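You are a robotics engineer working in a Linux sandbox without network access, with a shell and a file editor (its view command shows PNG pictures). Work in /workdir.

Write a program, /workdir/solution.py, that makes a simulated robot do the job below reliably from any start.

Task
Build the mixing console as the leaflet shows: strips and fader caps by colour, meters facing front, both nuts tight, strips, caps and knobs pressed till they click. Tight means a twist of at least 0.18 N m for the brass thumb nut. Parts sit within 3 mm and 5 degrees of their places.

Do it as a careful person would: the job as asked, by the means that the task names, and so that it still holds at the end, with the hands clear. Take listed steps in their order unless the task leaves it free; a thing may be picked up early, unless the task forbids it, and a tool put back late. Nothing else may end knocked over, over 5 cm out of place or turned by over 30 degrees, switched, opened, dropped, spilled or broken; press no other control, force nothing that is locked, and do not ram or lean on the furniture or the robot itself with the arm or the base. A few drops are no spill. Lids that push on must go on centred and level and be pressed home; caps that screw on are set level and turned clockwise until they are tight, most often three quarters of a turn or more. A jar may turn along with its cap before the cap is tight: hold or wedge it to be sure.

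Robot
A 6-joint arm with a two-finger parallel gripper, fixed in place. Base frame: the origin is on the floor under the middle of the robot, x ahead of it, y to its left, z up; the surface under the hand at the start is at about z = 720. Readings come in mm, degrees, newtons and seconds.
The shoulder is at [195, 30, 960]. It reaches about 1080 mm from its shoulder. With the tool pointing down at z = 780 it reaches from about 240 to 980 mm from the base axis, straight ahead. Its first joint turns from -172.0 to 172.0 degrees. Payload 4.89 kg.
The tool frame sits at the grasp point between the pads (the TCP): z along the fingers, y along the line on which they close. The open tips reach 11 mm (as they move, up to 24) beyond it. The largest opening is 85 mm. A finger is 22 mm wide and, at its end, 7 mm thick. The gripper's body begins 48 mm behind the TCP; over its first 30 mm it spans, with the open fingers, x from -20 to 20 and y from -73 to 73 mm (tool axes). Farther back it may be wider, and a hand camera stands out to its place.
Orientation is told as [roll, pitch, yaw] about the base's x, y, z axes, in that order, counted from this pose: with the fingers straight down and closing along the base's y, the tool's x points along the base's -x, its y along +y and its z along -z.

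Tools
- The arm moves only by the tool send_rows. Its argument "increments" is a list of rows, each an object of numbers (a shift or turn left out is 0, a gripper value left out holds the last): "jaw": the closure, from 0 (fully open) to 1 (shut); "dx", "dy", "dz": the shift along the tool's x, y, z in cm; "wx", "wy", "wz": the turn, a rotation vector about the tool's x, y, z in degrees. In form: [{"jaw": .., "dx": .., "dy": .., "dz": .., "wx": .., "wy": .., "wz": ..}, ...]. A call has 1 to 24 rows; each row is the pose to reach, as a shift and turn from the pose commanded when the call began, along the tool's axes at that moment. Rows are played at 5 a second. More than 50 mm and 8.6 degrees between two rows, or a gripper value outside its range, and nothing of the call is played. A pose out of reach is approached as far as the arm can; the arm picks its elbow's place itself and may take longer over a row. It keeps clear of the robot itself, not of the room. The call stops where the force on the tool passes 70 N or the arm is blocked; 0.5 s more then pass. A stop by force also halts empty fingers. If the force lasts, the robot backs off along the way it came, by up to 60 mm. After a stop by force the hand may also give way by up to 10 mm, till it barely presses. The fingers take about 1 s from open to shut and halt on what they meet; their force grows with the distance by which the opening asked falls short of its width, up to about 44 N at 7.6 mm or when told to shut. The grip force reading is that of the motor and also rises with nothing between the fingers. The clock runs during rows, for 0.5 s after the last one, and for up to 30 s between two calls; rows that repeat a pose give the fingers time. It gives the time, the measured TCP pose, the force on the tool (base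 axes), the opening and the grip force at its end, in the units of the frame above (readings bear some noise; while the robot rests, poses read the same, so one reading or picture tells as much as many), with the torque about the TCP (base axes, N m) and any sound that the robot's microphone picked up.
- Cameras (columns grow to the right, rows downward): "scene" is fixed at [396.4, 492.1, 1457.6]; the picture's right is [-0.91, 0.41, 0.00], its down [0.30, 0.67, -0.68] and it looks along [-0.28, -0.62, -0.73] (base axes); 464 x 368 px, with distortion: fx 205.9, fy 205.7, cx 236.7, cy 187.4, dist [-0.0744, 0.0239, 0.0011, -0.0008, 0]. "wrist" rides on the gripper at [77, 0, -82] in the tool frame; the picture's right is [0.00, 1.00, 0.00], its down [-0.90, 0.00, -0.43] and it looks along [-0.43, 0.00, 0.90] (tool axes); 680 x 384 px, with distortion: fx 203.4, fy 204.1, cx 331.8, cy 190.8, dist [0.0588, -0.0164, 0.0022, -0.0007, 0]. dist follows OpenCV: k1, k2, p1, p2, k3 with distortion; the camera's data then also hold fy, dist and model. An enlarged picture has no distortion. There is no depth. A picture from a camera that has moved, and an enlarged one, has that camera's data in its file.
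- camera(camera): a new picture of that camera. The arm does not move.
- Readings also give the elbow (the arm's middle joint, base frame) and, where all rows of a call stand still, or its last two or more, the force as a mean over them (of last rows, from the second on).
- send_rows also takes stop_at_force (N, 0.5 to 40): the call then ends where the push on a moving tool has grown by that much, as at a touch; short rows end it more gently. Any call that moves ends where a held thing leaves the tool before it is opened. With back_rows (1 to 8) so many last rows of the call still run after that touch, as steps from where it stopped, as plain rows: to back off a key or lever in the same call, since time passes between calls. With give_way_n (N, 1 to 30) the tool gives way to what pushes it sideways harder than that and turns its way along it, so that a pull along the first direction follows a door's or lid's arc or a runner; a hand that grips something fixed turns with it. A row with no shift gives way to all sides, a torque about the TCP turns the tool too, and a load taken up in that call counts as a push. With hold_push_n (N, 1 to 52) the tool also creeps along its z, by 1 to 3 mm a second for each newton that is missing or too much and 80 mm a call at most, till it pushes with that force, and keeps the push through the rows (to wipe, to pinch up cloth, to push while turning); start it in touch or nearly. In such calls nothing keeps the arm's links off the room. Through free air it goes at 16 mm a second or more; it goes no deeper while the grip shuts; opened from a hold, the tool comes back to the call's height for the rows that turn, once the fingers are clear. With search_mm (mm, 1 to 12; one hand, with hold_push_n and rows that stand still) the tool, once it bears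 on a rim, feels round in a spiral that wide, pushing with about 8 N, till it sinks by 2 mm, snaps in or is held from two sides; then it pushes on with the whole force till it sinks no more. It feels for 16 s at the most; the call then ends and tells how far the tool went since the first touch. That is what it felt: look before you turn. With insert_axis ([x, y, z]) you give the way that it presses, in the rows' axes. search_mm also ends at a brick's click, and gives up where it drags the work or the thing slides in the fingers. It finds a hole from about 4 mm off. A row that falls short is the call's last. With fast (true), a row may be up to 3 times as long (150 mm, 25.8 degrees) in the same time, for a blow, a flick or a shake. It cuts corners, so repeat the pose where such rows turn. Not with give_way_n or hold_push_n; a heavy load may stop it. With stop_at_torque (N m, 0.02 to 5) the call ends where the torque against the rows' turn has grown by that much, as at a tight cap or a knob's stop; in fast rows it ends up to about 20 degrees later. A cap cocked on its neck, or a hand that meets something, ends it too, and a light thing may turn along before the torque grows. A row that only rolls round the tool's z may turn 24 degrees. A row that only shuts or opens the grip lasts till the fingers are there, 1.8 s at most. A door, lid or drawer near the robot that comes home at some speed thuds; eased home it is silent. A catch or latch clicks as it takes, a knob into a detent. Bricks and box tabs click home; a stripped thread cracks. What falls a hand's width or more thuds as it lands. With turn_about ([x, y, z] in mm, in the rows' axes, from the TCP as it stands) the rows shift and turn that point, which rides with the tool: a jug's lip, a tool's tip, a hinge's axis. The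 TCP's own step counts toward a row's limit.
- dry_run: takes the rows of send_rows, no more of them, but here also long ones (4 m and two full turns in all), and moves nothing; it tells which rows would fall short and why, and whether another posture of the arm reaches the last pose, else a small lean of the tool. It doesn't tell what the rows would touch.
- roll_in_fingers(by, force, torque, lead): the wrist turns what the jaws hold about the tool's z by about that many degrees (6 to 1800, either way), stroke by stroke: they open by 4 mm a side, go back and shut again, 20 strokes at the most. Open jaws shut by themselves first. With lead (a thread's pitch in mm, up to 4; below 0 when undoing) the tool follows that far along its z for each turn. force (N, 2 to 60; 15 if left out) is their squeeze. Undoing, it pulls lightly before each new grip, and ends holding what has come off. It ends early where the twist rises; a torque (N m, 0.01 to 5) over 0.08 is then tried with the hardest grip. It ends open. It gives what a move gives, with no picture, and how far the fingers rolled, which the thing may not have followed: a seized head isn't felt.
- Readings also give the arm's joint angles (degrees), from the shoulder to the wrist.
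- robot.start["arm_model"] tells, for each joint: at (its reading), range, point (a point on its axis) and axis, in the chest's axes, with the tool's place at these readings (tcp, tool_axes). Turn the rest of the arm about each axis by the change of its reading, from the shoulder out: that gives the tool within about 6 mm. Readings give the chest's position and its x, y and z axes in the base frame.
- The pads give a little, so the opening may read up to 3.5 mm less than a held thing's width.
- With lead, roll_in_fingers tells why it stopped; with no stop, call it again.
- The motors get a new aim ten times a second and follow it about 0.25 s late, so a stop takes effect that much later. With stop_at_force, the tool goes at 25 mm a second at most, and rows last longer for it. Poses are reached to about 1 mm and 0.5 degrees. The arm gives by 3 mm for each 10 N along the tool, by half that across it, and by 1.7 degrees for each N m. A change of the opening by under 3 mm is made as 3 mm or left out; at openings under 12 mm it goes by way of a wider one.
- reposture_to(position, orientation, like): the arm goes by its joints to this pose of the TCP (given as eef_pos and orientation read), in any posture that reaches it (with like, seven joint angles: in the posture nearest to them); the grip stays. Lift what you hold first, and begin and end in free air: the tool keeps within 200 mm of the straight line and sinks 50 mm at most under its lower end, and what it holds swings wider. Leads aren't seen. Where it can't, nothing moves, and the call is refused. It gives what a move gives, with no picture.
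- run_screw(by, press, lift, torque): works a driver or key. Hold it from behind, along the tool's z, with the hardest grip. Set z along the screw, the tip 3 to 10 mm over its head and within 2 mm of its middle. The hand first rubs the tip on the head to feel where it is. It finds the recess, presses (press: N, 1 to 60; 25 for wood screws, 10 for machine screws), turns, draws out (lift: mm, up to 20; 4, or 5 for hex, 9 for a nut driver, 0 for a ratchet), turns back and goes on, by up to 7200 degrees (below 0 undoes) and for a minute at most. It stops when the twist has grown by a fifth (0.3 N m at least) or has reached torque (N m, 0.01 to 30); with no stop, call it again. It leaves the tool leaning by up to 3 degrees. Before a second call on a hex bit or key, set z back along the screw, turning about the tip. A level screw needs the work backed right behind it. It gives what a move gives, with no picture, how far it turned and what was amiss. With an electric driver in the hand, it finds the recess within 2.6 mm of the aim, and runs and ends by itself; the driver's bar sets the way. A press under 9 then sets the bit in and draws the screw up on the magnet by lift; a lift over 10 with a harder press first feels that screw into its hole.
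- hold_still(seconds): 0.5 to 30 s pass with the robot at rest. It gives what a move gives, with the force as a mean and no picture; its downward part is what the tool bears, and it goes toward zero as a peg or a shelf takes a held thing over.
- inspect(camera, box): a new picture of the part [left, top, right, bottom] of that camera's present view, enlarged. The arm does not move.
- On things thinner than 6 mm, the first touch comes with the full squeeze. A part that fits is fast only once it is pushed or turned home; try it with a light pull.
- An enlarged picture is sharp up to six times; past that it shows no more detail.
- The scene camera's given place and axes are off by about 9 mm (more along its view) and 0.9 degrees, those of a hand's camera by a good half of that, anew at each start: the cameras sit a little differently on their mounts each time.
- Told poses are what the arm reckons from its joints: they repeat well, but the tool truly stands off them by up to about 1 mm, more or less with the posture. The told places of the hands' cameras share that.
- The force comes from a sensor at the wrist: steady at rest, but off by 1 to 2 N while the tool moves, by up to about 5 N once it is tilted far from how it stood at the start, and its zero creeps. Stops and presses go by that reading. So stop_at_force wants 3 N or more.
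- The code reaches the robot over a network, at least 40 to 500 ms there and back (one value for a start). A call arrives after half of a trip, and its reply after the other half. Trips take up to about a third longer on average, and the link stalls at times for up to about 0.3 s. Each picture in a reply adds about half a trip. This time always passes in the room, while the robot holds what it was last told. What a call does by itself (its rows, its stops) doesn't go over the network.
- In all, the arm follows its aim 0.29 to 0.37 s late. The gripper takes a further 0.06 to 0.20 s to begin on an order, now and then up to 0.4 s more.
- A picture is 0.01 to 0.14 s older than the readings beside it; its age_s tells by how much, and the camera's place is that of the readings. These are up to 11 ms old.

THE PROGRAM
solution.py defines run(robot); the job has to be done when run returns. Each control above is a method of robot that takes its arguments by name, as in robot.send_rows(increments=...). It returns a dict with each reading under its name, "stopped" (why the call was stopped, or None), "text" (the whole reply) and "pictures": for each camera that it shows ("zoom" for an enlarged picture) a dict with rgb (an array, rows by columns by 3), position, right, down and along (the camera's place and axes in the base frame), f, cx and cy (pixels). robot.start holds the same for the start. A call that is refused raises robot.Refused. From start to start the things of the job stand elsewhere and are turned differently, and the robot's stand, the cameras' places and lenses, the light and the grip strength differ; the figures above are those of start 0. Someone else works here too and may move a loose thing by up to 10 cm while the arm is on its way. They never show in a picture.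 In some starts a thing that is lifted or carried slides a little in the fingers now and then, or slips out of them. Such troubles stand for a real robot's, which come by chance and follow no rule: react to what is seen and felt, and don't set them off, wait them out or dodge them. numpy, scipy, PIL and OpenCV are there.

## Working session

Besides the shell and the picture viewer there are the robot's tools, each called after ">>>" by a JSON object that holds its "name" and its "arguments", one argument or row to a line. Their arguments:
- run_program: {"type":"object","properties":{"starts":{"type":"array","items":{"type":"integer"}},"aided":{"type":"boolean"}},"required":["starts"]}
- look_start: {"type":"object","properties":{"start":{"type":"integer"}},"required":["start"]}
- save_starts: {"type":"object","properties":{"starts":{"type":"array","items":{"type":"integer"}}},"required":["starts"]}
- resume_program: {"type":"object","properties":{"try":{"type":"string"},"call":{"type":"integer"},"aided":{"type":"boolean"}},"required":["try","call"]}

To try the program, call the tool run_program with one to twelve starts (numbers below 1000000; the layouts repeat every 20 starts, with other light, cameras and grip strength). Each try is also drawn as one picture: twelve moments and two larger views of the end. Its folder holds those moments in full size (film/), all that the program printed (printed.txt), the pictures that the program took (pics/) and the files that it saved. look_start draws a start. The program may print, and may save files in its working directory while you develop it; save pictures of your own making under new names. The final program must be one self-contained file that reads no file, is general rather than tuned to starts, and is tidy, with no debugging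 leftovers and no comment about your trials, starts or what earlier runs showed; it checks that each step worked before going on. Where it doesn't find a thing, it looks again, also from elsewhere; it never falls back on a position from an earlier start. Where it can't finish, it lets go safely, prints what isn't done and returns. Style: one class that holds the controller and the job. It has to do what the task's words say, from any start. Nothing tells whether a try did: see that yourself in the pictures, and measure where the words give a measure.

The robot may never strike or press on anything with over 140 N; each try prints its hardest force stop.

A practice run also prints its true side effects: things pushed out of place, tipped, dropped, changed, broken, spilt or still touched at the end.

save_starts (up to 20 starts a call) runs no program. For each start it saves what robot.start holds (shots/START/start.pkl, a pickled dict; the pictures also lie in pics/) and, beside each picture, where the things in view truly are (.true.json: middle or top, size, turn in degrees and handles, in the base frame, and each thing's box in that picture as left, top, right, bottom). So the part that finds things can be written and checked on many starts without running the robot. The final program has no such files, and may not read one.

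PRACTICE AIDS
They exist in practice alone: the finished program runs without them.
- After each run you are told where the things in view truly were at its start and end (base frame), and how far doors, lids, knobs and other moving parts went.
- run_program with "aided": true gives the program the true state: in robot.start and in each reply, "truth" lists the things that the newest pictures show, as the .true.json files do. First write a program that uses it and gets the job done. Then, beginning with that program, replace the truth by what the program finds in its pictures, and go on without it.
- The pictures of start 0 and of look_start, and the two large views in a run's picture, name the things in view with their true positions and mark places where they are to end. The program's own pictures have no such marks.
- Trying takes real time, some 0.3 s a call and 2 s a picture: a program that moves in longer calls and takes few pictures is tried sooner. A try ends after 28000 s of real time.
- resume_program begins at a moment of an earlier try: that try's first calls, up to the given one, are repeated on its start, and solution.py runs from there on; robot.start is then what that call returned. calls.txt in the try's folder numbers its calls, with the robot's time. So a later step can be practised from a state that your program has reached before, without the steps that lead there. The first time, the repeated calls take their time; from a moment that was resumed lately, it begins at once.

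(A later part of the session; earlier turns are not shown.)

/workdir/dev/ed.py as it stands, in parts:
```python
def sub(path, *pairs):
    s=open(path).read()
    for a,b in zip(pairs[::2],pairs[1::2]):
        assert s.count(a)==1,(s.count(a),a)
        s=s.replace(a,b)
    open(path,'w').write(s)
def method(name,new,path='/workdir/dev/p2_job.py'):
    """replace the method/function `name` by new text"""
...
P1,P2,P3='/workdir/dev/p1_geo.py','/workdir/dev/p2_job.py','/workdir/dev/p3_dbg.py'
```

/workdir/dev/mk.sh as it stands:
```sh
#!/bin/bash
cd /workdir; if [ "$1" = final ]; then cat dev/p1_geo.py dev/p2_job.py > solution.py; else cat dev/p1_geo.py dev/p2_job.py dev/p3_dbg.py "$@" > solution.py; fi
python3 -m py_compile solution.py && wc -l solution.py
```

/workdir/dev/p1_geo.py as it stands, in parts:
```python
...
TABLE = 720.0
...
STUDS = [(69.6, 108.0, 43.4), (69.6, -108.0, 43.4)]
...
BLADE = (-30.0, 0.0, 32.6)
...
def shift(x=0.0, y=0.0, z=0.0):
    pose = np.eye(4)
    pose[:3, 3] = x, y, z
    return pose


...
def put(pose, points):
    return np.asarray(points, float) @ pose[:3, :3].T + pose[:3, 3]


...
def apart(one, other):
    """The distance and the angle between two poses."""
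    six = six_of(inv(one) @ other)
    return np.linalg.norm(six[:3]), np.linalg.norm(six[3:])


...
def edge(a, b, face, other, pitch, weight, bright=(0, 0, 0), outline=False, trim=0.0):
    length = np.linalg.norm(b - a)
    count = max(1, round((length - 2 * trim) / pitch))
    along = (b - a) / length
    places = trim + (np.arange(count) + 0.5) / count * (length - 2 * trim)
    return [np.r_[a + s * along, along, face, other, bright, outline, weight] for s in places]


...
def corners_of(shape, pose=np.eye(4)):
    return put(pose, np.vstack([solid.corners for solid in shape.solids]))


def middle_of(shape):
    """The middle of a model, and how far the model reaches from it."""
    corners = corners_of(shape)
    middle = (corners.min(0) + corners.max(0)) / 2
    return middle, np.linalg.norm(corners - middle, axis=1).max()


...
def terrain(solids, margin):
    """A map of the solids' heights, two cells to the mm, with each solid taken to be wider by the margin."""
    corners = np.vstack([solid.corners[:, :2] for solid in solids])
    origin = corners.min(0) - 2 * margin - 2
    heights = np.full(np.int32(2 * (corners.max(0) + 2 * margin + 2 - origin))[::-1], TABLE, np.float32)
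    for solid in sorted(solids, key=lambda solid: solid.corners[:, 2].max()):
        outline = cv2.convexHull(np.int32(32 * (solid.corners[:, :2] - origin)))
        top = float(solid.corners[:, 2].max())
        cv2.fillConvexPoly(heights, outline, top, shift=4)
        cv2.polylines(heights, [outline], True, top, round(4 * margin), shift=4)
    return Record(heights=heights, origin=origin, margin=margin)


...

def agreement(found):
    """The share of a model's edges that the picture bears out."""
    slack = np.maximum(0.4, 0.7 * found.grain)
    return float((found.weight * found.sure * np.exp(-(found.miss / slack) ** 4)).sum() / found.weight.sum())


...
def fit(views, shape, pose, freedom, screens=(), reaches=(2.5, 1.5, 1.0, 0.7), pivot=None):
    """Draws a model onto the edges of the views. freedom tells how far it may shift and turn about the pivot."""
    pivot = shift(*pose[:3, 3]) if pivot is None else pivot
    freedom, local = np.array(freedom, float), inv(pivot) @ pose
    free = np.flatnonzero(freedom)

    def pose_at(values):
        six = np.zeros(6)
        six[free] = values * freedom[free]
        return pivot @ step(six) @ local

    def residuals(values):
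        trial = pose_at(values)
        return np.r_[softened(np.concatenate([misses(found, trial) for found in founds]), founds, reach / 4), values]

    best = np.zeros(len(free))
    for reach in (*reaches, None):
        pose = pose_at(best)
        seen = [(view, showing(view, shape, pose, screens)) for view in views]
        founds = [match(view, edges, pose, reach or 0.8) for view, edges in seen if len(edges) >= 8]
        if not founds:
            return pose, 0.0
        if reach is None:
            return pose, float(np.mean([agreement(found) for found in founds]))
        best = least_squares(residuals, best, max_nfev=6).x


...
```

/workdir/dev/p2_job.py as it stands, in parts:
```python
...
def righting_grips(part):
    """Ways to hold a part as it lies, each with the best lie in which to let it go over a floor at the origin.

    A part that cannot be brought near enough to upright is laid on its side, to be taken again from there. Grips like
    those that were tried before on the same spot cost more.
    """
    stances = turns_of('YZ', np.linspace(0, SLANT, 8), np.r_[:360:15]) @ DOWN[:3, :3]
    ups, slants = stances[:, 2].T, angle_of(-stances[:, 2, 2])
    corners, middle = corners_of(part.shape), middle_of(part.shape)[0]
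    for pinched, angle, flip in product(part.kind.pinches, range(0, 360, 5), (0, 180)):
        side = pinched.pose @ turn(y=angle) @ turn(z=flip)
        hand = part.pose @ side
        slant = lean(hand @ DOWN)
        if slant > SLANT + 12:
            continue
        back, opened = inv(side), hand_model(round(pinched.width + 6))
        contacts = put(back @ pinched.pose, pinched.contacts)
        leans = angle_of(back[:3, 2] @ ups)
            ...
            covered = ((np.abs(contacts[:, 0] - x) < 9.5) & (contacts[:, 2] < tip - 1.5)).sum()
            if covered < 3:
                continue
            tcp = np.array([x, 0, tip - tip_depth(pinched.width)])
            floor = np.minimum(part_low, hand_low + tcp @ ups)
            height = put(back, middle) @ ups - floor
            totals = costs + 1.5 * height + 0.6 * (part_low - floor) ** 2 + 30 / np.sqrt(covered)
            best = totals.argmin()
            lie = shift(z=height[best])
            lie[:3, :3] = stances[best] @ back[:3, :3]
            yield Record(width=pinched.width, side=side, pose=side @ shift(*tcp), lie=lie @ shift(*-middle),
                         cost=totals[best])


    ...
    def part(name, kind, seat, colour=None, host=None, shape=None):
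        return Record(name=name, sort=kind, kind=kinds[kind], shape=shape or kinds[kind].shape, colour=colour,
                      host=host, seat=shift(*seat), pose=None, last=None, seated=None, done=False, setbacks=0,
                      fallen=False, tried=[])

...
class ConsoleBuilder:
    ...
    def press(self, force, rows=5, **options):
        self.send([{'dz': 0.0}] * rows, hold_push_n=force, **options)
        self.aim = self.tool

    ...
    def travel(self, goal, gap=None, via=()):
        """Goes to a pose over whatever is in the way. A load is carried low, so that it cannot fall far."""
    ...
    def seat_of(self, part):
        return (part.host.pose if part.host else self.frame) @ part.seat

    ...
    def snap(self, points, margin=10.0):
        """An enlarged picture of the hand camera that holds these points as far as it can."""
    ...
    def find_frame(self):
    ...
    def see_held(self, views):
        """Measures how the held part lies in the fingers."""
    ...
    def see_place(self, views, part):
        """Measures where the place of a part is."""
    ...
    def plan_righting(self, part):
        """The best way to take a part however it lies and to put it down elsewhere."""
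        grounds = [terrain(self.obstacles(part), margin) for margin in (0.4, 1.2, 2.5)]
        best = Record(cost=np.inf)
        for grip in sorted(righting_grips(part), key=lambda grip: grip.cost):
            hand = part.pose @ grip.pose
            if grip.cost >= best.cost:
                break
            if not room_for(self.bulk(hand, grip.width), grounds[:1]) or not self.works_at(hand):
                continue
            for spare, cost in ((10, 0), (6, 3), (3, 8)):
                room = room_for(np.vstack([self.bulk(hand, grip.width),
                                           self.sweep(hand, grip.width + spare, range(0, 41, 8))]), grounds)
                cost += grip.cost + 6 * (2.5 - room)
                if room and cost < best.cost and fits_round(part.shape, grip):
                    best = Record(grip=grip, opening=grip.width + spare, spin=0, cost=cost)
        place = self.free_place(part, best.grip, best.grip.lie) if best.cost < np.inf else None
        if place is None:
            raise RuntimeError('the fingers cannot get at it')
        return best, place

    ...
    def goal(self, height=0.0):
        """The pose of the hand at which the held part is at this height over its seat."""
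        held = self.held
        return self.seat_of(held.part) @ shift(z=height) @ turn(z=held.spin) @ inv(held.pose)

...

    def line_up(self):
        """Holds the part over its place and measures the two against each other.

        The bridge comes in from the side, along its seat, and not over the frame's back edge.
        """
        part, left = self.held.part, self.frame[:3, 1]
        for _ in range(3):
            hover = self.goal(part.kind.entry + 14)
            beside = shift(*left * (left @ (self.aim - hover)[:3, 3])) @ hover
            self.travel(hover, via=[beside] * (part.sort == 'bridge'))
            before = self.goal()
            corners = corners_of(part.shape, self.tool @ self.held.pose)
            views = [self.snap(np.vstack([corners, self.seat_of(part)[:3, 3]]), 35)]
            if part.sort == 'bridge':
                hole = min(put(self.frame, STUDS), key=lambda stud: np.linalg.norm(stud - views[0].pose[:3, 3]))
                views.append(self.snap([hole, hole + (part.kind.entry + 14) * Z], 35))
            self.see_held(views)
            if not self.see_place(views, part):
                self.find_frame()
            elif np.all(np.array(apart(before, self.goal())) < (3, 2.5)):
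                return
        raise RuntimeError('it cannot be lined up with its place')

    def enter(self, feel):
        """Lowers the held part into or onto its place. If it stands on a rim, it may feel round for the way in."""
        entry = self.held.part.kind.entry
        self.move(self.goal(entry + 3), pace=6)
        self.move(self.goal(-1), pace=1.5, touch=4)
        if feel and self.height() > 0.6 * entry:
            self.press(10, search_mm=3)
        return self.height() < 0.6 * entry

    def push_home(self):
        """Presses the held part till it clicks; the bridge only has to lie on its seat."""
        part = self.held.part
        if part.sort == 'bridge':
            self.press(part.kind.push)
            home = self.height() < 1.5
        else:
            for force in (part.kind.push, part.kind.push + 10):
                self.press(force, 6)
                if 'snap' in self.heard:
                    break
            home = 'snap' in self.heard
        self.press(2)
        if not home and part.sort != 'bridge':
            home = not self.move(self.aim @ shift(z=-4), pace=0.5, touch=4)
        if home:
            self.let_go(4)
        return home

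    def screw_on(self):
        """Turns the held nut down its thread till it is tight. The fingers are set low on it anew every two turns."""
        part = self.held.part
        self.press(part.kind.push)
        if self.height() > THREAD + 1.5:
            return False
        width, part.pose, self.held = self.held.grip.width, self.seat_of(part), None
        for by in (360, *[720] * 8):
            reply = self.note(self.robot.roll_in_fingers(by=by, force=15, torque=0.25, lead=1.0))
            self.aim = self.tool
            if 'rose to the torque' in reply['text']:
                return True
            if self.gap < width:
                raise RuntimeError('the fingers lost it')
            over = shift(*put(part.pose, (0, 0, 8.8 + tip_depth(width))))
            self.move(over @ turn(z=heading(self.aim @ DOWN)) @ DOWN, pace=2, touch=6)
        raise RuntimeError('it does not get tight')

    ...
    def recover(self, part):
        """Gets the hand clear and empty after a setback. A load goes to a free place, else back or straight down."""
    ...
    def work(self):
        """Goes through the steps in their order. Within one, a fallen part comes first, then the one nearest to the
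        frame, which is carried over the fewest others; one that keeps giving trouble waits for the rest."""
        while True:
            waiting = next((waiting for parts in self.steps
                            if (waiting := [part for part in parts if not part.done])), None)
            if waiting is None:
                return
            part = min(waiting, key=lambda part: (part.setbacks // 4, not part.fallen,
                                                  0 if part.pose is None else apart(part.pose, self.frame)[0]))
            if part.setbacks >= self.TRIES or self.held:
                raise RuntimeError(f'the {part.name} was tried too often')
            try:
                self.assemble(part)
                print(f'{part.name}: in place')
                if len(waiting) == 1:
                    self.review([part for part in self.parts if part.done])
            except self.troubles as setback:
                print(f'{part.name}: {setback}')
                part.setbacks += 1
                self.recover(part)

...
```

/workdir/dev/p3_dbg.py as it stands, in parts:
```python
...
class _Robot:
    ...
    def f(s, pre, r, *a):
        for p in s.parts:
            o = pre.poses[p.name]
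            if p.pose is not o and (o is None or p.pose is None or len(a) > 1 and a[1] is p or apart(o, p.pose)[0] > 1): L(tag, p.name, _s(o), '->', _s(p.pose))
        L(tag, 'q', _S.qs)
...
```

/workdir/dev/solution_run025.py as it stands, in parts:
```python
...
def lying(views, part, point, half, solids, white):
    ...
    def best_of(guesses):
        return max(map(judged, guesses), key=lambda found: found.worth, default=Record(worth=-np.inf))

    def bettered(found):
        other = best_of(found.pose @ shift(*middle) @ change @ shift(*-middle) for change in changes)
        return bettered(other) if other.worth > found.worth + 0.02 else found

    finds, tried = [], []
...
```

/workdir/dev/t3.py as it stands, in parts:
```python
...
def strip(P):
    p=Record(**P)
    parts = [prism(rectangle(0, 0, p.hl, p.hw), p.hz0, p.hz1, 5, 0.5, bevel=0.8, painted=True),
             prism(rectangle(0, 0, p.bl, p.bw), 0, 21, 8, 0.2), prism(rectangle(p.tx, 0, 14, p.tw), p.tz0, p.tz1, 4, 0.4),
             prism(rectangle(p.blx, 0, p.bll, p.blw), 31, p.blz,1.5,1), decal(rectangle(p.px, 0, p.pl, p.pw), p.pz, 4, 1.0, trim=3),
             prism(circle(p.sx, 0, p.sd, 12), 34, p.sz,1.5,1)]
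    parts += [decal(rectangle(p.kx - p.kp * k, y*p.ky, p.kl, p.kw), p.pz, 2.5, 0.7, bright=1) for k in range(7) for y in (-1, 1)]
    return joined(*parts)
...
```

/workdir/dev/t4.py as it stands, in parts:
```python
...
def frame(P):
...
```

```bash
cd /workdir; sed -n 318,456p dev/p1_geo.py; cat dev/p3_dbg.py; cat dev/ed.py
```

```text
    """The least height of the points over a terrain."""
    return float((points[:, 2] - heights_at(ground, points)).min())


def room_for(points, grounds):
    """The widest margin that the points keep from the terrain."""
    return max((ground.margin for ground in grounds if headroom(ground, points) > ground.margin / 2), default=0.0)


def sunk(points, solids):
    """How deep the deepest of the points lies in one of the solids."""
    return max((-outside(solid.planes, points).min() for solid in solids), default=-np.inf)


def core_of(shape):
    """Points inside a model."""
    return np.vstack([(1 - s) * solid.corners.mean(0) + s * solid.corners for solid in shape.solids
                      for s in (0, 0.4, 0.8)])


# ---------------------------------------------------------------- pictures

def camera_pose(picture):
    u, _, v = np.linalg.svd(np.array([picture['right'], picture['down'], picture['along']], float).T)
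    pose = shift(*picture['position'])
    pose[:3, :3] = u @ v
    return pose


def view_of(picture, mount_error, screens=()):
    """A picture with its camera; screens are the solids of the hand as it stood then."""
    rgb = np.asarray(picture['rgb'], np.float32)
    told = camera_pose(picture)
    return Record(rgb=rgb, tone=np.sqrt(rgb + 8), told=told, pose=told @ mount_error, blurred={}, screens=screens,
                  f=np.array([picture['f'], picture.get('fy', picture['f'])]), dist=picture.get('dist'),
                  centre=np.array([picture['cx'], picture['cy']]), size=np.array(rgb.shape[1::-1]))


def project(view, points, pose=None):
    """The pixels of points, and the size of a pixel there."""
    pose = view.pose if pose is None else pose
    local = (points - pose[:3, 3]) @ pose[:3, :3]
    depth = np.maximum(local[..., 2], 1.0)
    flat = local[..., :2] / depth[..., None]
    if view.dist is not None:
        k1, k2, p1, p2 = view.dist[:4]
        x, y = flat[..., 0], flat[..., 1]
        r2 = np.minimum(x * x + y * y, 3.5)
        radial = 1 + k1 * r2 + k2 * r2 * r2
        flat = np.stack([x * radial + 2 * p1 * x * y + p2 * (r2 + 2 * x * x),
                         y * radial + 2 * p2 * x * y + p1 * (r2 + 2 * y * y)], -1)
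    return flat * view.f + view.centre, depth / view.f[0]


def in_picture(view, pixels, margin=3):
    return ((pixels > margin) & (pixels < view.size - 1 - margin)).all(-1)


def sample(image, pixels):
    pixels = np.asarray(pixels, np.float32)
    return cv2.remap(image, pixels[..., 0], pixels[..., 1], cv2.INTER_LINEAR, borderMode=cv2.BORDER_REPLICATE)


def blurred(view, blur):
    blur = round(float(np.clip(blur, 0.7, 3.0)) * 3) / 3
    if blur not in view.blurred:
        view.blurred[blur] = cv2.GaussianBlur(view.tone, (0, 0), blur)
    return view.blurred[blur], blur


def hidden(eye, points, solids):
    """Which of the points lie behind one of the solids."""
    covered = np.zeros(len(points), bool)
    rays = points - eye
    for solid in solids:
        start = solid.planes[:, :3] @ eye + solid.planes[:, 3]
        slope = rays @ solid.planes[:, :3].T
        slope[np.abs(slope) < 1e-9] = 1e-9
        crossing = -start / slope
        enter = np.where(slope < 0, crossing, 0).max(1)
        leave = np.where(slope > 0, crossing, 1).min(1)
        covered |= enter < leave
    return covered


def facing(eye, shape):
    """The numbers of the edge samples of a model that show from a point."""
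    edges = shape.edges
    sight = unit(eye - edges[:, :3])
    one, two = (edges[:, 6:9] * sight).sum(1), (edges[:, 9:12] * sight).sum(1)
    keep = np.where(edges[:, 15] > 0, (one > 0) != (two > 0), np.maximum(one, two) > 0.12)
    keep = np.flatnonzero(keep & (np.abs((edges[:, 3:6] * sight).sum(1)) < 0.97))
    return keep[~hidden(eye, edges[keep, :3], shape.solids)]


def showing(view, shape, pose, screens=()):
    """The edge samples of a model that the view can show, in the model's axes."""
    edges = shape.edges[facing(put(inv(pose), view.pose[:3, 3]), shape)]
    edges = edges[in_picture(view, project(view, put(pose, edges[:, :3]))[0])]
    return edges[~hidden(view.pose[:3, 3], put(pose, edges[:, :3]), [*screens, *view.screens])]


def share_shown(view, shape, pose, screens=()):
    whole = shape.edges[facing(put(inv(pose), view.pose[:3, 3]), shape)]
    return showing(view, shape, pose, screens)[:, 16].sum() / whole[:, 16].sum()


def paint_of(view, shape, pose, screens=()):
    """The colours that the view shows at a model's colour samples."""
    eye, paint = view.pose[:3, 3], placed(pose, shape)
    points = paint.paint[:, :3]
    pixels = project(view, points)[0]
    keep = ((paint.paint[:, 3:] * unit(eye - points)).sum(1) > 0.35) & in_picture(view, pixels)
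    keep &= ~hidden(eye, points, [*paint.solids, *screens, *view.screens])
    return sample(view.rgb, pixels[keep][None])[0] if keep.any() else np.zeros((0, 3), np.float32)


def colour_of(samples, white):
    """The name of the colour that samples show, given how white looks. Glare may wash out most of them."""
    if len(samples) < 3:
        return None
    hue, saturation, value = cv2.cvtColor((samples / white).astype(np.float32)[None], cv2.COLOR_RGB2HSV)[0].T
    if np.percentile(value, 70) < 0.2:
        return None
    tinted = saturation > 0.38
    if tinted.mean() < 0.15:
        tinted = saturation > 0.16
        if tinted.mean() < 0.6:
            return 'white'
    votes = {name: np.mean(np.abs(wrap(hue[tinted] - wanted)) < 24) for name, wanted in HUES.items()}
    name = max(votes, key=votes.get)
    return name if votes[name] > 0.6 else None


def match(view, edges, pose, reach):
    """For each edge sample, the picture's nearest strong edge within reach, across its direction."""
    points = put(pose, edges[:, :3])
    pixels, grain = project(view, points)
    along = unit(project(view, put(pose, edges[:, :3] + 0.2 * edges[:, 3:6]))[0] - pixels)


# ======== development only ========
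import pickle as _pk, time as _tm, traceback as _tb
np.set_printoptions(precision=2, suppress=True, linewidth=200)
_B = ConsoleBuilder
_log = open('log.txt', 'w')
_S = Record(n=0, b=None, truth=[], clock=0, t0=_tm.time())
_print = print
def L(*a):
    _print(f'[{_S.clock:6.1f} c{_S.n}]', *a, file=_log, flush=True)
def print(*a):
    L('>>>', *a)
    if 'in place' not in a[0] or 'not' in a[0]: _print(f'c{_S.n}', *a)
def _s(T): return None if T is None else np.r_[T[:3, 3], six_of(turn(z=-heading(T)) @ T)[3:5], heading(T)].round(2).tolist()
_STD = ('clock', 'eef_pos', 'orientation', 'contact_force', 'wrist_torque', 'finger_gap', 'gripper_force', 'joint angles', 'elbow', 'joints allow', 'chest', 'mean force')
_known = []
def _truth(t):
    for o in (t if isinstance(t, list) else t.get('things', [])):
        if 'yaw' not in o: continue
        v = np.r_[o['centre'], o['yaw'] / 2, o['tilt'] / 2]
        if not any(n == o['name'] and np.abs(v - w).max() < 3 for n, w in _known):
            _known.append((o['name'], v)); L('TRUE', o['name'], o['centre'], 'yaw', wrap(o['yaw'] + 90), 'tilt', o['tilt'], o['foot_top_z'])
class _Robot:
    def __init__(s, r): s._r = r; s.start = r.start; s.Refused = r.Refused; s.pics = 0
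    def __getattr__(s, k):
        f = getattr(s._r, k)
        def g(**kw):
            r = f(**kw); _S.n += 1
            if r.get('truth'): _S.truth = r['truth']; _truth(r['truth'])
            if 'eef_pos' in r:
                _S.clock = r['clock']; ex = ' | '.join(l for l in r['text'].split('\n') if l and not l.startswith(_STD))
                L('  ', k, {a: b for a, b in kw.items() if a != 'increments'} or '', r['eef_pos'], r['orientation'], 'F', r['contact_force'], 'g', r['finger_gap'], ex[:230])
            else:
                s.pics += 1; L('  ', k, 'pic', s.pics, kw.get('box'))
            return r
        return g
_fit = fit
def fit(views, shape, pose, freedom, *a, **k):
    p, q = _fit(views, shape, pose, freedom, *a, **k); _S.q = q; _S.qs = getattr(_S, 'qs', [])[-30:] + [round(q, 2)]
    return p, q
def _wrap(name, after):
    f = getattr(_B, name)
    def g(s, *a, **k):
        _S.qs = []; pre = Record(held=s.held and s.held.pose.copy(), frame=s.frame, poses={p.name: p.pose for p in s.parts})
        r = None
        try:
            r = f(s, *a, **k); return r
        finally:
            try: after(s, pre, r, *a)
            except Exception as e: L('dbg', name, repr(e))
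    setattr(_B, name, g)
def _changes(tag):
    def f(s, pre, r, *a):
        for p in s.parts:
            o = pre.poses[p.name]
            if p.pose is not o and (o is None or p.pose is None or len(a) > 1 and a[1] is p or apart(o, p.pose)[0] > 1): L(tag, p.name, _s(o), '->', _s(p.pose))
        L(tag, 'q', _S.qs)
    return f
_wrap('check_loose', _changes('check')); _wrap('seek_lost', _changes('seek'))
_wrap('find_frame', lambda s, pre, r: L('frame', _s(s.frame), _S.qs))
_wrap('calibrate_camera', lambda s, pre, r: L('calib', six_of(s.mount_error), _s(s.frame), r, s.white, _S.qs))
_wrap('see_held', lambda s, pre, r, v: L('HELD', s.held.part.name, six_of(s.held.pose @ inv(pre.held))[3:], (s.held.pose - pre.held)[:3, 3], _S.qs))
_wrap('see_place', lambda s, pre, r, v, p: L('PLACE', p.name, 'frame', _s(s.frame), 'seat', _s(s.seat_of(p)), 'nominal', _s(s.frame @ (p.host.seat if p.host else np.eye(4)) @ p.seat), _S.qs))
_wrap('plan', lambda s, pre, r, p: L('plan', p.name, r and (r.grip.width, _s(p.pose @ r.grip.pose @ DOWN), r.opening, r.spin, round(r.cost, 1))))
_wrap('press', lambda s, pre, r, *a: s.held and L('pressed', a, 'height', round(s.height(), 2), 'off', six_of(inv(s.goal()) @ s.tool)))
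_wrap('enter', lambda s, pre, r, *a: s.held and L('ENTER', s.held.part.name, r, a, 'height', round(s.height(), 2), 'off', six_of(inv(s.goal()) @ s.tool)))
def _conf(s, pre, r, p, v): L('SITS', r, p.name, _s(inv(s.seat_of(p)) @ _S.p), _S.qs)
_fit2 = fit
def fit(*a, **k):
    r = _fit2(*a, **k); _S.p = r[0]; return r
_wrap('sits', _conf)
_wrap('see_frame', lambda s, pre, r, *a: L('see_frame', _s(s.frame), _S.qs))
def _lf(s, pre, r, p, point, half): L('LOOK', p.name, point.round(), half, [(round(o.quality, 2), round(o.worth, 2), _s(o.pose), round(lean(o.pose))) for o in r or [] if o.worth > -9])
_wrap('look_for', _lf)
def _pr(s, pre, r, p):
    plan, place = r; g = plan.grip; hand = p.pose @ g.pose; end = place @ inv(g.pose)
    L('RIGHT %s lean %.0f w%.1f open+%d cost %.0f/%.0f pickslant %.0f placeslant %.0f lean-> %.0f drop %.1f at %s tcp %s' % (p.name, lean(p.pose), g.width, plan.opening - g.width, g.cost, plan.cost, lean(hand @ DOWN), lean(place @ DOWN), lean(end), corners_of(p.shape, end)[:, 2].min() - s.floor, end[:3, 3].round(), g.pose[:3, 3].round()))
_wrap('plan_righting', _pr)
_mv = _B.follow
def _mv2(s, poses, *a, **k):
    r = _mv(s, poses, *a, **k); goal = poses[-1]
    if s.held: L('      landed', r, (s.tool - goal)[:3, 3], six_of(inv(goal) @ s.tool)[3:])
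    return r
_B.follow = _mv2
_snap = _B.snap
def _snap2(s, *a, **k):
    v = _snap(s, *a, **k)
    _pk.dump(dict(pic=s.robot.pics, rgb=v.rgb.astype(np.uint8), told=v.told, pose=v.pose, f=v.f, centre=v.centre, tool=s.tool, gap=s.gap, frame=s.frame, floor=s.floor, white=s.white,
                  parts={p.name: (p.pose, p.seated) for p in s.parts}, held=s.held and (s.held.part.name, s.held.pose), site=s.site), open(f'v{s.robot.pics:03d}.pkl', 'wb'))
    return v
_B.snap = _snap2
_run = run
def run(robot):
    try: _run(_Robot(robot))
    except BaseException: L(_tb.format_exc()); _print(_tb.format_exc()[-900:])
    _print('clock', _S.clock, 'calls', _S.n, 'cpu', round(_tm.process_time()), 'real', round(_tm.time() - _S.t0))
def sub(path, *pairs):
    s=open(path).read()
    for a,b in zip(pairs[::2],pairs[1::2]):
        assert s.count(a)==1,(s.count(a),a)
        s=s.replace(a,b)
    open(path,'w').write(s)
def method(name,new,path='/workdir/dev/p2_job.py'):
    """replace the method/function `name` by new text"""
    import re
    s=open(path).read()
    m=re.search(r'^( *)def '+name+r'\(.*?(?=\n\n+ {0,4}(?:def |# -----|class |@)|\Z)',s,re.S|re.M)
    ind=len(m.group(1)); start=m.start()
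    e=re.search(r'\n\n+ {0,%d}(?:def |# -----|class |@)'%ind,s[start:])
    end=start+e.start() if e else len(s)
    open(path,'w').write(s[:start]+new.strip('\n')+s[end:]+('' if e else '\n'))
P1,P2,P3='/workdir/dev/p1_geo.py','/workdir/dev/p2_job.py','/workdir/dev/p3_dbg.py'
```

```bash
cd /workdir; cp dev/p1_geo.py dev/p1_v3.py; cp dev/p2_job.py dev/p2_v3.py; cat /tmp/mem.py; cat /tmp/tk.py; grep -n "BLADE\|SHAFT" dev/p1_geo.py dev/p2_job.py; grep -n "\.heights" dev/*.py | grep -v _v; cat dev/rall.sh dev/fall.sh; free -m
```

```text
import resource,sys,tracemalloc
def M(t): print(t, 'rss',resource.getrusage(0).ru_maxrss//1024, 'traced', [x>>20 for x in tracemalloc.get_traced_memory()],flush=True); tracemalloc.reset_peak()
M('start')
exec(open('/workdir/dev/data.py').read().split("if __name__=='__main__':\n    for i")[0])
tracemalloc.start()
M('import')
names={}
for i,f in enumerate(FILES): names.setdefault(pickle.load(open(f,'rb'))['name'].split()[-1] if 'knob' not in pickle.load(open(f,'rb'))['name'] else 'knob',i)
print(names)
for k,i in names.items():
    b,part,views,point,T=drop(FILES[i]); M('load '+k)
    if k=='strip':
        g=terrain(b.obstacles(),3); M('terrain %s'%(g.heights.shape,)); del g
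        b.plan(b.parts[3]); M('plan')
    r=lying(views,part,point,70,b.things(part),b.white); M('lying '+k)
    part.pose=r[0].pose
    try: b.plan_righting(part)
    except RuntimeError as e: print(e)
    M('righting '+k)
import re,glob,sys,numpy as np
np.set_printoptions(precision=2,suppress=True,linewidth=200)
def arr(s): return np.array([float(x) for x in re.findall(r'-?\d+\.?\d*',s)])
rows=[]
for f in sorted(sum([glob.glob(f'/workdir/runs/{r}*/log.txt') for r in sys.argv[2:]],[])):
    L=[l.replace('np.float64','') for l in open(f)]
    for i,l in enumerate(L):
        if 'ENTER' in l and sys.argv[1] in l and '(False,)' in l:
            name=re.search(r'ENTER (.*?) (True|False)',l).group(1)
            h=float(re.search(r'height (\S+)',l).group(1)); off=arr(l.split('off')[-1])
            held=[x for x in L[i-14:i] if 'HELD' in x][-1]; hv=re.findall(r'\[([^\]]*)\]',held)
            place=[x for x in L[i-14:i] if 'PLACE' in x][-1]; pv=[arr(x) for x in re.findall(r'\[([^\]]*)\]',place)]
            s=[x for x in L[i:] if 'SITS' in x and name in x]
            if not s: continue
            sv=arr(re.findall(r'\[([^\]]*)\]',s[0])[1])
            yaw=arr(re.findall(r'\[([^\]]*)\]',L[i-2] if 'stop_at' in L[i-2] else L[i-1])[2])
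            rows.append((h,f.split('/')[3][4:],name[:20],off[:2]*[1,-1],arr(hv[2]),(pv[2]-pv[3])[:2],sv[:2],yaw))
for r in sorted(rows,key=lambda r:-r[0]): print(*r)
print(np.mean([r[6] for r in rows],0),np.std([r[6] for r in rows],0),'off',np.mean([r[3] for r in rows],0),np.std([r[3] for r in rows],0))
dev/p1_geo.py:35:BLADE = (-30.0, 0.0, 32.6)
dev/p1_geo.py:36:SHAFT = (40.0, 0.0, 32.6)
dev/p1_geo.py:227:             prism(rectangle(BLADE[0], 0, 2.5, 5.8), 31, 42), decal(rectangle(-20, 0, 66, 26), 31.2, 4, 1.0, trim=3),
dev/p1_geo.py:231:    return joined(*parts, *[prism(circle(SHAFT[0], 0, 6, 8), 31, 44)] * shaft)
dev/p2_job.py:32:                   pinches=[pinch(2.5, (BLADE[0], 0, 37), across_x, 5, 9, 8)]
dev/p2_job.py:116:            [part(f'{strip.colour} fader cap', 'cap', BLADE, strip.colour, strip) for strip in strips],
dev/p2_job.py:117:            [part(f'knob of the {strip.name}', 'knob', SHAFT, None, strip) for strip in strips
dev/p1_geo.py:313:    cells = np.int32(np.clip(2 * (points[:, :2] - ground.origin) + 0.5, 0, np.array(ground.heights.shape[::-1]) - 1))
dev/p1_geo.py:314:    return ground.heights[cells[:, 1], cells[:, 0]]
dev/solution_run025.py:313:    cells = np.int32(np.clip(2 * (points[:, :2] - ground.origin) + 0.5, 0, np.array(ground.heights.shape[::-1]) - 1))
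dev/solution_run025.py:314:    return ground.heights[cells[:, 1], cells[:, 0]]
export OMP_NUM_THREADS=1 OPENBLAS_NUM_THREADS=1; cd /workdir
python3 dev/r1.py $(echo "$@" | tr ' ' '\n' | sed -n '1~2p') > /tmp/o1 2>&1 & python3 dev/r1.py $(echo "$@" | tr ' ' '\n' | sed -n '2~2p') > /tmp/o2 2>&1; wait; sort -n /tmp/o1 /tmp/o2
export OMP_NUM_THREADS=1 OPENBLAS_NUM_THREADS=1; cd /workdir
python3 dev/f1.py $(echo "$@" | tr ' ' '\n' | sed -n '1~2p') > /tmp/o1 2>&1 & python3 dev/f1.py $(echo "$@" | tr ' ' '\n' | sed -n '2~2p') > /tmp/o2 2>&1; wait; sort -n /tmp/o1 /tmp/o2
               total        used        free      shared  buff/cache   available
Mem:            3984         376        3424          13         426        3608
Swap:              0           0           0
```

```bash
cd /workdir; cat > /tmp/e.py <<'EOF'
import sys; sys.path.insert(0,'/workdir/dev')
from ed import *
sub(P1,
'''    """A map of the solids' heights, two cells to the mm, with each solid taken to be wider by the margin."""''',
'''    """A map of the solids' heights in tenths, two cells to the mm. Each solid is taken to be wider by the margin."""''',
'[::-1], TABLE, np.float32)','[::-1], 10 * TABLE, np.int16)',
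'top = float(solid.corners[:, 2].max())','top = round(10 * solid.corners[:, 2].max())',
'return ground.heights[cells[:, 1], cells[:, 0]]','return ground.heights[cells[:, 1], cells[:, 0]] / 10',
'''def agreement(found):
    """The share of a model's edges that the picture bears out."""
    slack = np.maximum(0.4, 0.7 * found.grain)
    return float((found.weight * found.sure * np.exp(-(found.miss / slack) ** 4)).sum() / found.weight.sum())
''','''def agreement(*founds):
    """The share of a model's edges that the pictures bear out."""
    borne = np.concatenate([f.sure * np.exp(-(f.miss / np.maximum(0.4, 0.7 * f.grain)) ** 4) for f in founds])
    return float(np.average(borne, weights=np.concatenate([f.weight for f in founds])))
''',
'return pose, float(np.mean([agreement(found) for found in founds]))','return pose, agreement(*founds)',
'''BLADE = (-30.0, 0.0, 32.6)
SHAFT = (40.0, 0.0, 32.6)
''','''BLADE = (-30.0, 0.0, 32.6)
SHAFT = (40.0, 0.0, 32.6)
SEAT_OFFSET = np.array([0.4, 0.0, 0.0])     # from the blade and the shaft to the middles of the cap and the knob
''')
sub(P2,
"'cap', BLADE, strip.colour, strip) for strip in strips]","'cap', BLADE + SEAT_OFFSET, strip.colour, strip) for strip in strips]",
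"'knob', SHAFT, None, strip) for strip in strips","'knob', SHAFT + SEAT_OFFSET, None, strip) for strip in strips",
'''    """Ways to hold a part as it lies, each with the best lie in which to let it go over a floor at the origin.
''','''    """Ways to hold a part as it lies, the cheapest first, each with the best lie in which to let it go over a floor.
''',
'''    corners, middle = corners_of(part.shape), middle_of(part.shape)[0]
    for pinched''','''    corners, middle, found = corners_of(part.shape), middle_of(part.shape)[0], []
    for pinched''',
'''            lie = shift(z=height[best])
            lie[:3, :3] = stances[best] @ back[:3, :3]
            yield Record(width=pinched.width, side=side, pose=side @ shift(*tcp), lie=lie @ shift(*-middle),
                         cost=totals[best])
''','''            found.append((float(totals[best]), pinched.width, side, tcp, int(best), float(height[best])))
    for cost, width, side, tcp, stance, height in sorted(found, key=lambda item: item[0]):
        lie = shift(z=height)
        lie[:3, :3] = stances[stance] @ side[:3, :3].T
        yield Record(width=width, side=side, pose=side @ shift(*tcp), lie=lie @ shift(*-middle), cost=cost)
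''',
'for grip in sorted(righting_grips(part), key=lambda grip: grip.cost):','for grip in righting_grips(part):',
'home = self.height() < 1.5','home = self.height() < 0.35 * part.kind.entry',
'THREAD + 1.5','THREAD + 3',
'''        if feel and self.height() > 0.6 * entry:
            self.press(10, search_mm=3)
        return self.height() < 0.6 * entry''','''        if feel and self.height() > 0.65 * entry:
            self.press(10, search_mm=3)
        return self.height() < 0.65 * entry''',
)
EOF
python3 /tmp/e.py; grep -n "agreement" dev/p1_geo.py dev/p2_job.py
```

```text
dev/p1_geo.py:486:def agreement(*founds):
dev/p1_geo.py:522:            return pose, agreement(*founds)
dev/p1_geo.py:674:        worth = sum((agreement(found) - 0.4) * found.weight.sum() for found in founds) / whole
dev/p2_job.py:130:    SEEN = 0.6                              # the agreement of edges from which a thing counts as seen
```

```bash
cd /workdir; cat > /tmp/e.py <<'EOF'
import sys; sys.path.insert(0,'/workdir/dev')
from ed import *
method('line_up','''
    def line_up(self):
        """Holds the part over its place and measures the two against each other.

        The bridge comes in from the side, along its seat, and not over the frame's back edge. If the place is not
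        seen from higher up either, the part is put down and the frame is looked for.
        """
        part, left, height = self.held.part, self.frame[:3, 1], self.held.part.kind.entry + 14
        for _ in range(3):
            hover = self.goal(height)
            beside = shift(*left * (left @ (self.aim - hover)[:3, 3])) @ hover
            self.travel(hover, via=[beside] * (part.sort == 'bridge'))
            before = self.goal()
            corners = corners_of(part.shape, self.tool @ self.held.pose)
            views = [self.snap(np.vstack([corners, self.seat_of(part)[:3, 3]]), 35)]
            if part.sort == 'bridge':
                hole = min(put(self.frame, STUDS), key=lambda stud: np.linalg.norm(stud - views[0].pose[:3, 3]))
                views.append(self.snap([hole, hole + height * Z], 35))
            self.see_held(views)
            if not self.see_place(views, part):
                height += 20
            elif np.all(np.array(apart(before, self.goal())) < (3, 2.5)):
                return
        self.recover(part)
        self.find_frame()
        raise RuntimeError('it cannot be lined up with its place')
''')
EOF
python3 /tmp/e.py; dev/mk.sh; awk 'length>120{print FILENAME": "FNR}' dev/p1_geo.py dev/p2_job.py; timeout 550 python3 /tmp/mem.py 2>&1 | tail -22
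```

```text
1726 solution.py
start rss 12 traced [0, 0]
import rss 92 traced [0, 0]
{'strip': 0, 'bridge': 2, 'nut': 3, 'cap': 5, 'knob': 44}
load strip rss 134 traced [31, 37]
terrain (2832, 1652) rss 144 traced [40, 40]
plan rss 170 traced [32, 67]
lying strip rss 243 traced [83, 102]
righting strip rss 346 traced [83, 148]
load bridge rss 346 traced [32, 121]
lying bridge rss 346 traced [117, 146]
righting bridge rss 350 traced [117, 164]
load nut rss 350 traced [141, 155]
lying nut rss 374 traced [181, 182]
righting nut rss 413 traced [180, 226]
load cap rss 413 traced [142, 218]
lying cap rss 413 traced [187, 190]
righting cap rss 417 traced [187, 223]
load knob rss 417 traced [142, 224]
lying knob rss 417 traced [196, 198]
righting knob rss 425 traced [196, 246]
```

```bash
cd /workdir; cat > /tmp/e.py <<'EOF'
import sys; sys.path.insert(0,'/workdir/dev')
from ed import *
sub(P1,'''        other = best_of(found.pose @ shift(*middle) @ change @ shift(*-middle) for change in changes)
        return bettered(other) if other.worth > found.worth + 0.02 else found
''','''        while True:
            other = best_of(found.pose @ shift(*middle) @ change @ shift(*-middle) for change in changes)
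            if other.worth <= found.worth + 0.02:
                return found
            found = other
''')
EOF
python3 /tmp/e.py; dev/mk.sh; timeout 550 python3 /tmp/mem.py 2>&1 | tail -17
```

```text
1729 solution.py
load strip rss 134 traced [31, 37]
terrain (2832, 1652) rss 143 traced [40, 40]
plan rss 170 traced [32, 67]
lying strip rss 243 traced [83, 102]
righting strip rss 345 traced [83, 148]
load bridge rss 345 traced [32, 121]
lying bridge rss 345 traced [116, 146]
righting bridge rss 345 traced [117, 163]
load nut rss 345 traced [33, 154]
lying nut rss 345 traced [72, 73]
righting nut rss 345 traced [72, 118]
load cap rss 345 traced [33, 110]
lying cap rss 345 traced [78, 81]
righting cap rss 345 traced [78, 114]
load knob rss 345 traced [33, 116]
lying knob rss 345 traced [87, 89]
righting knob rss 345 traced [87, 137]
```

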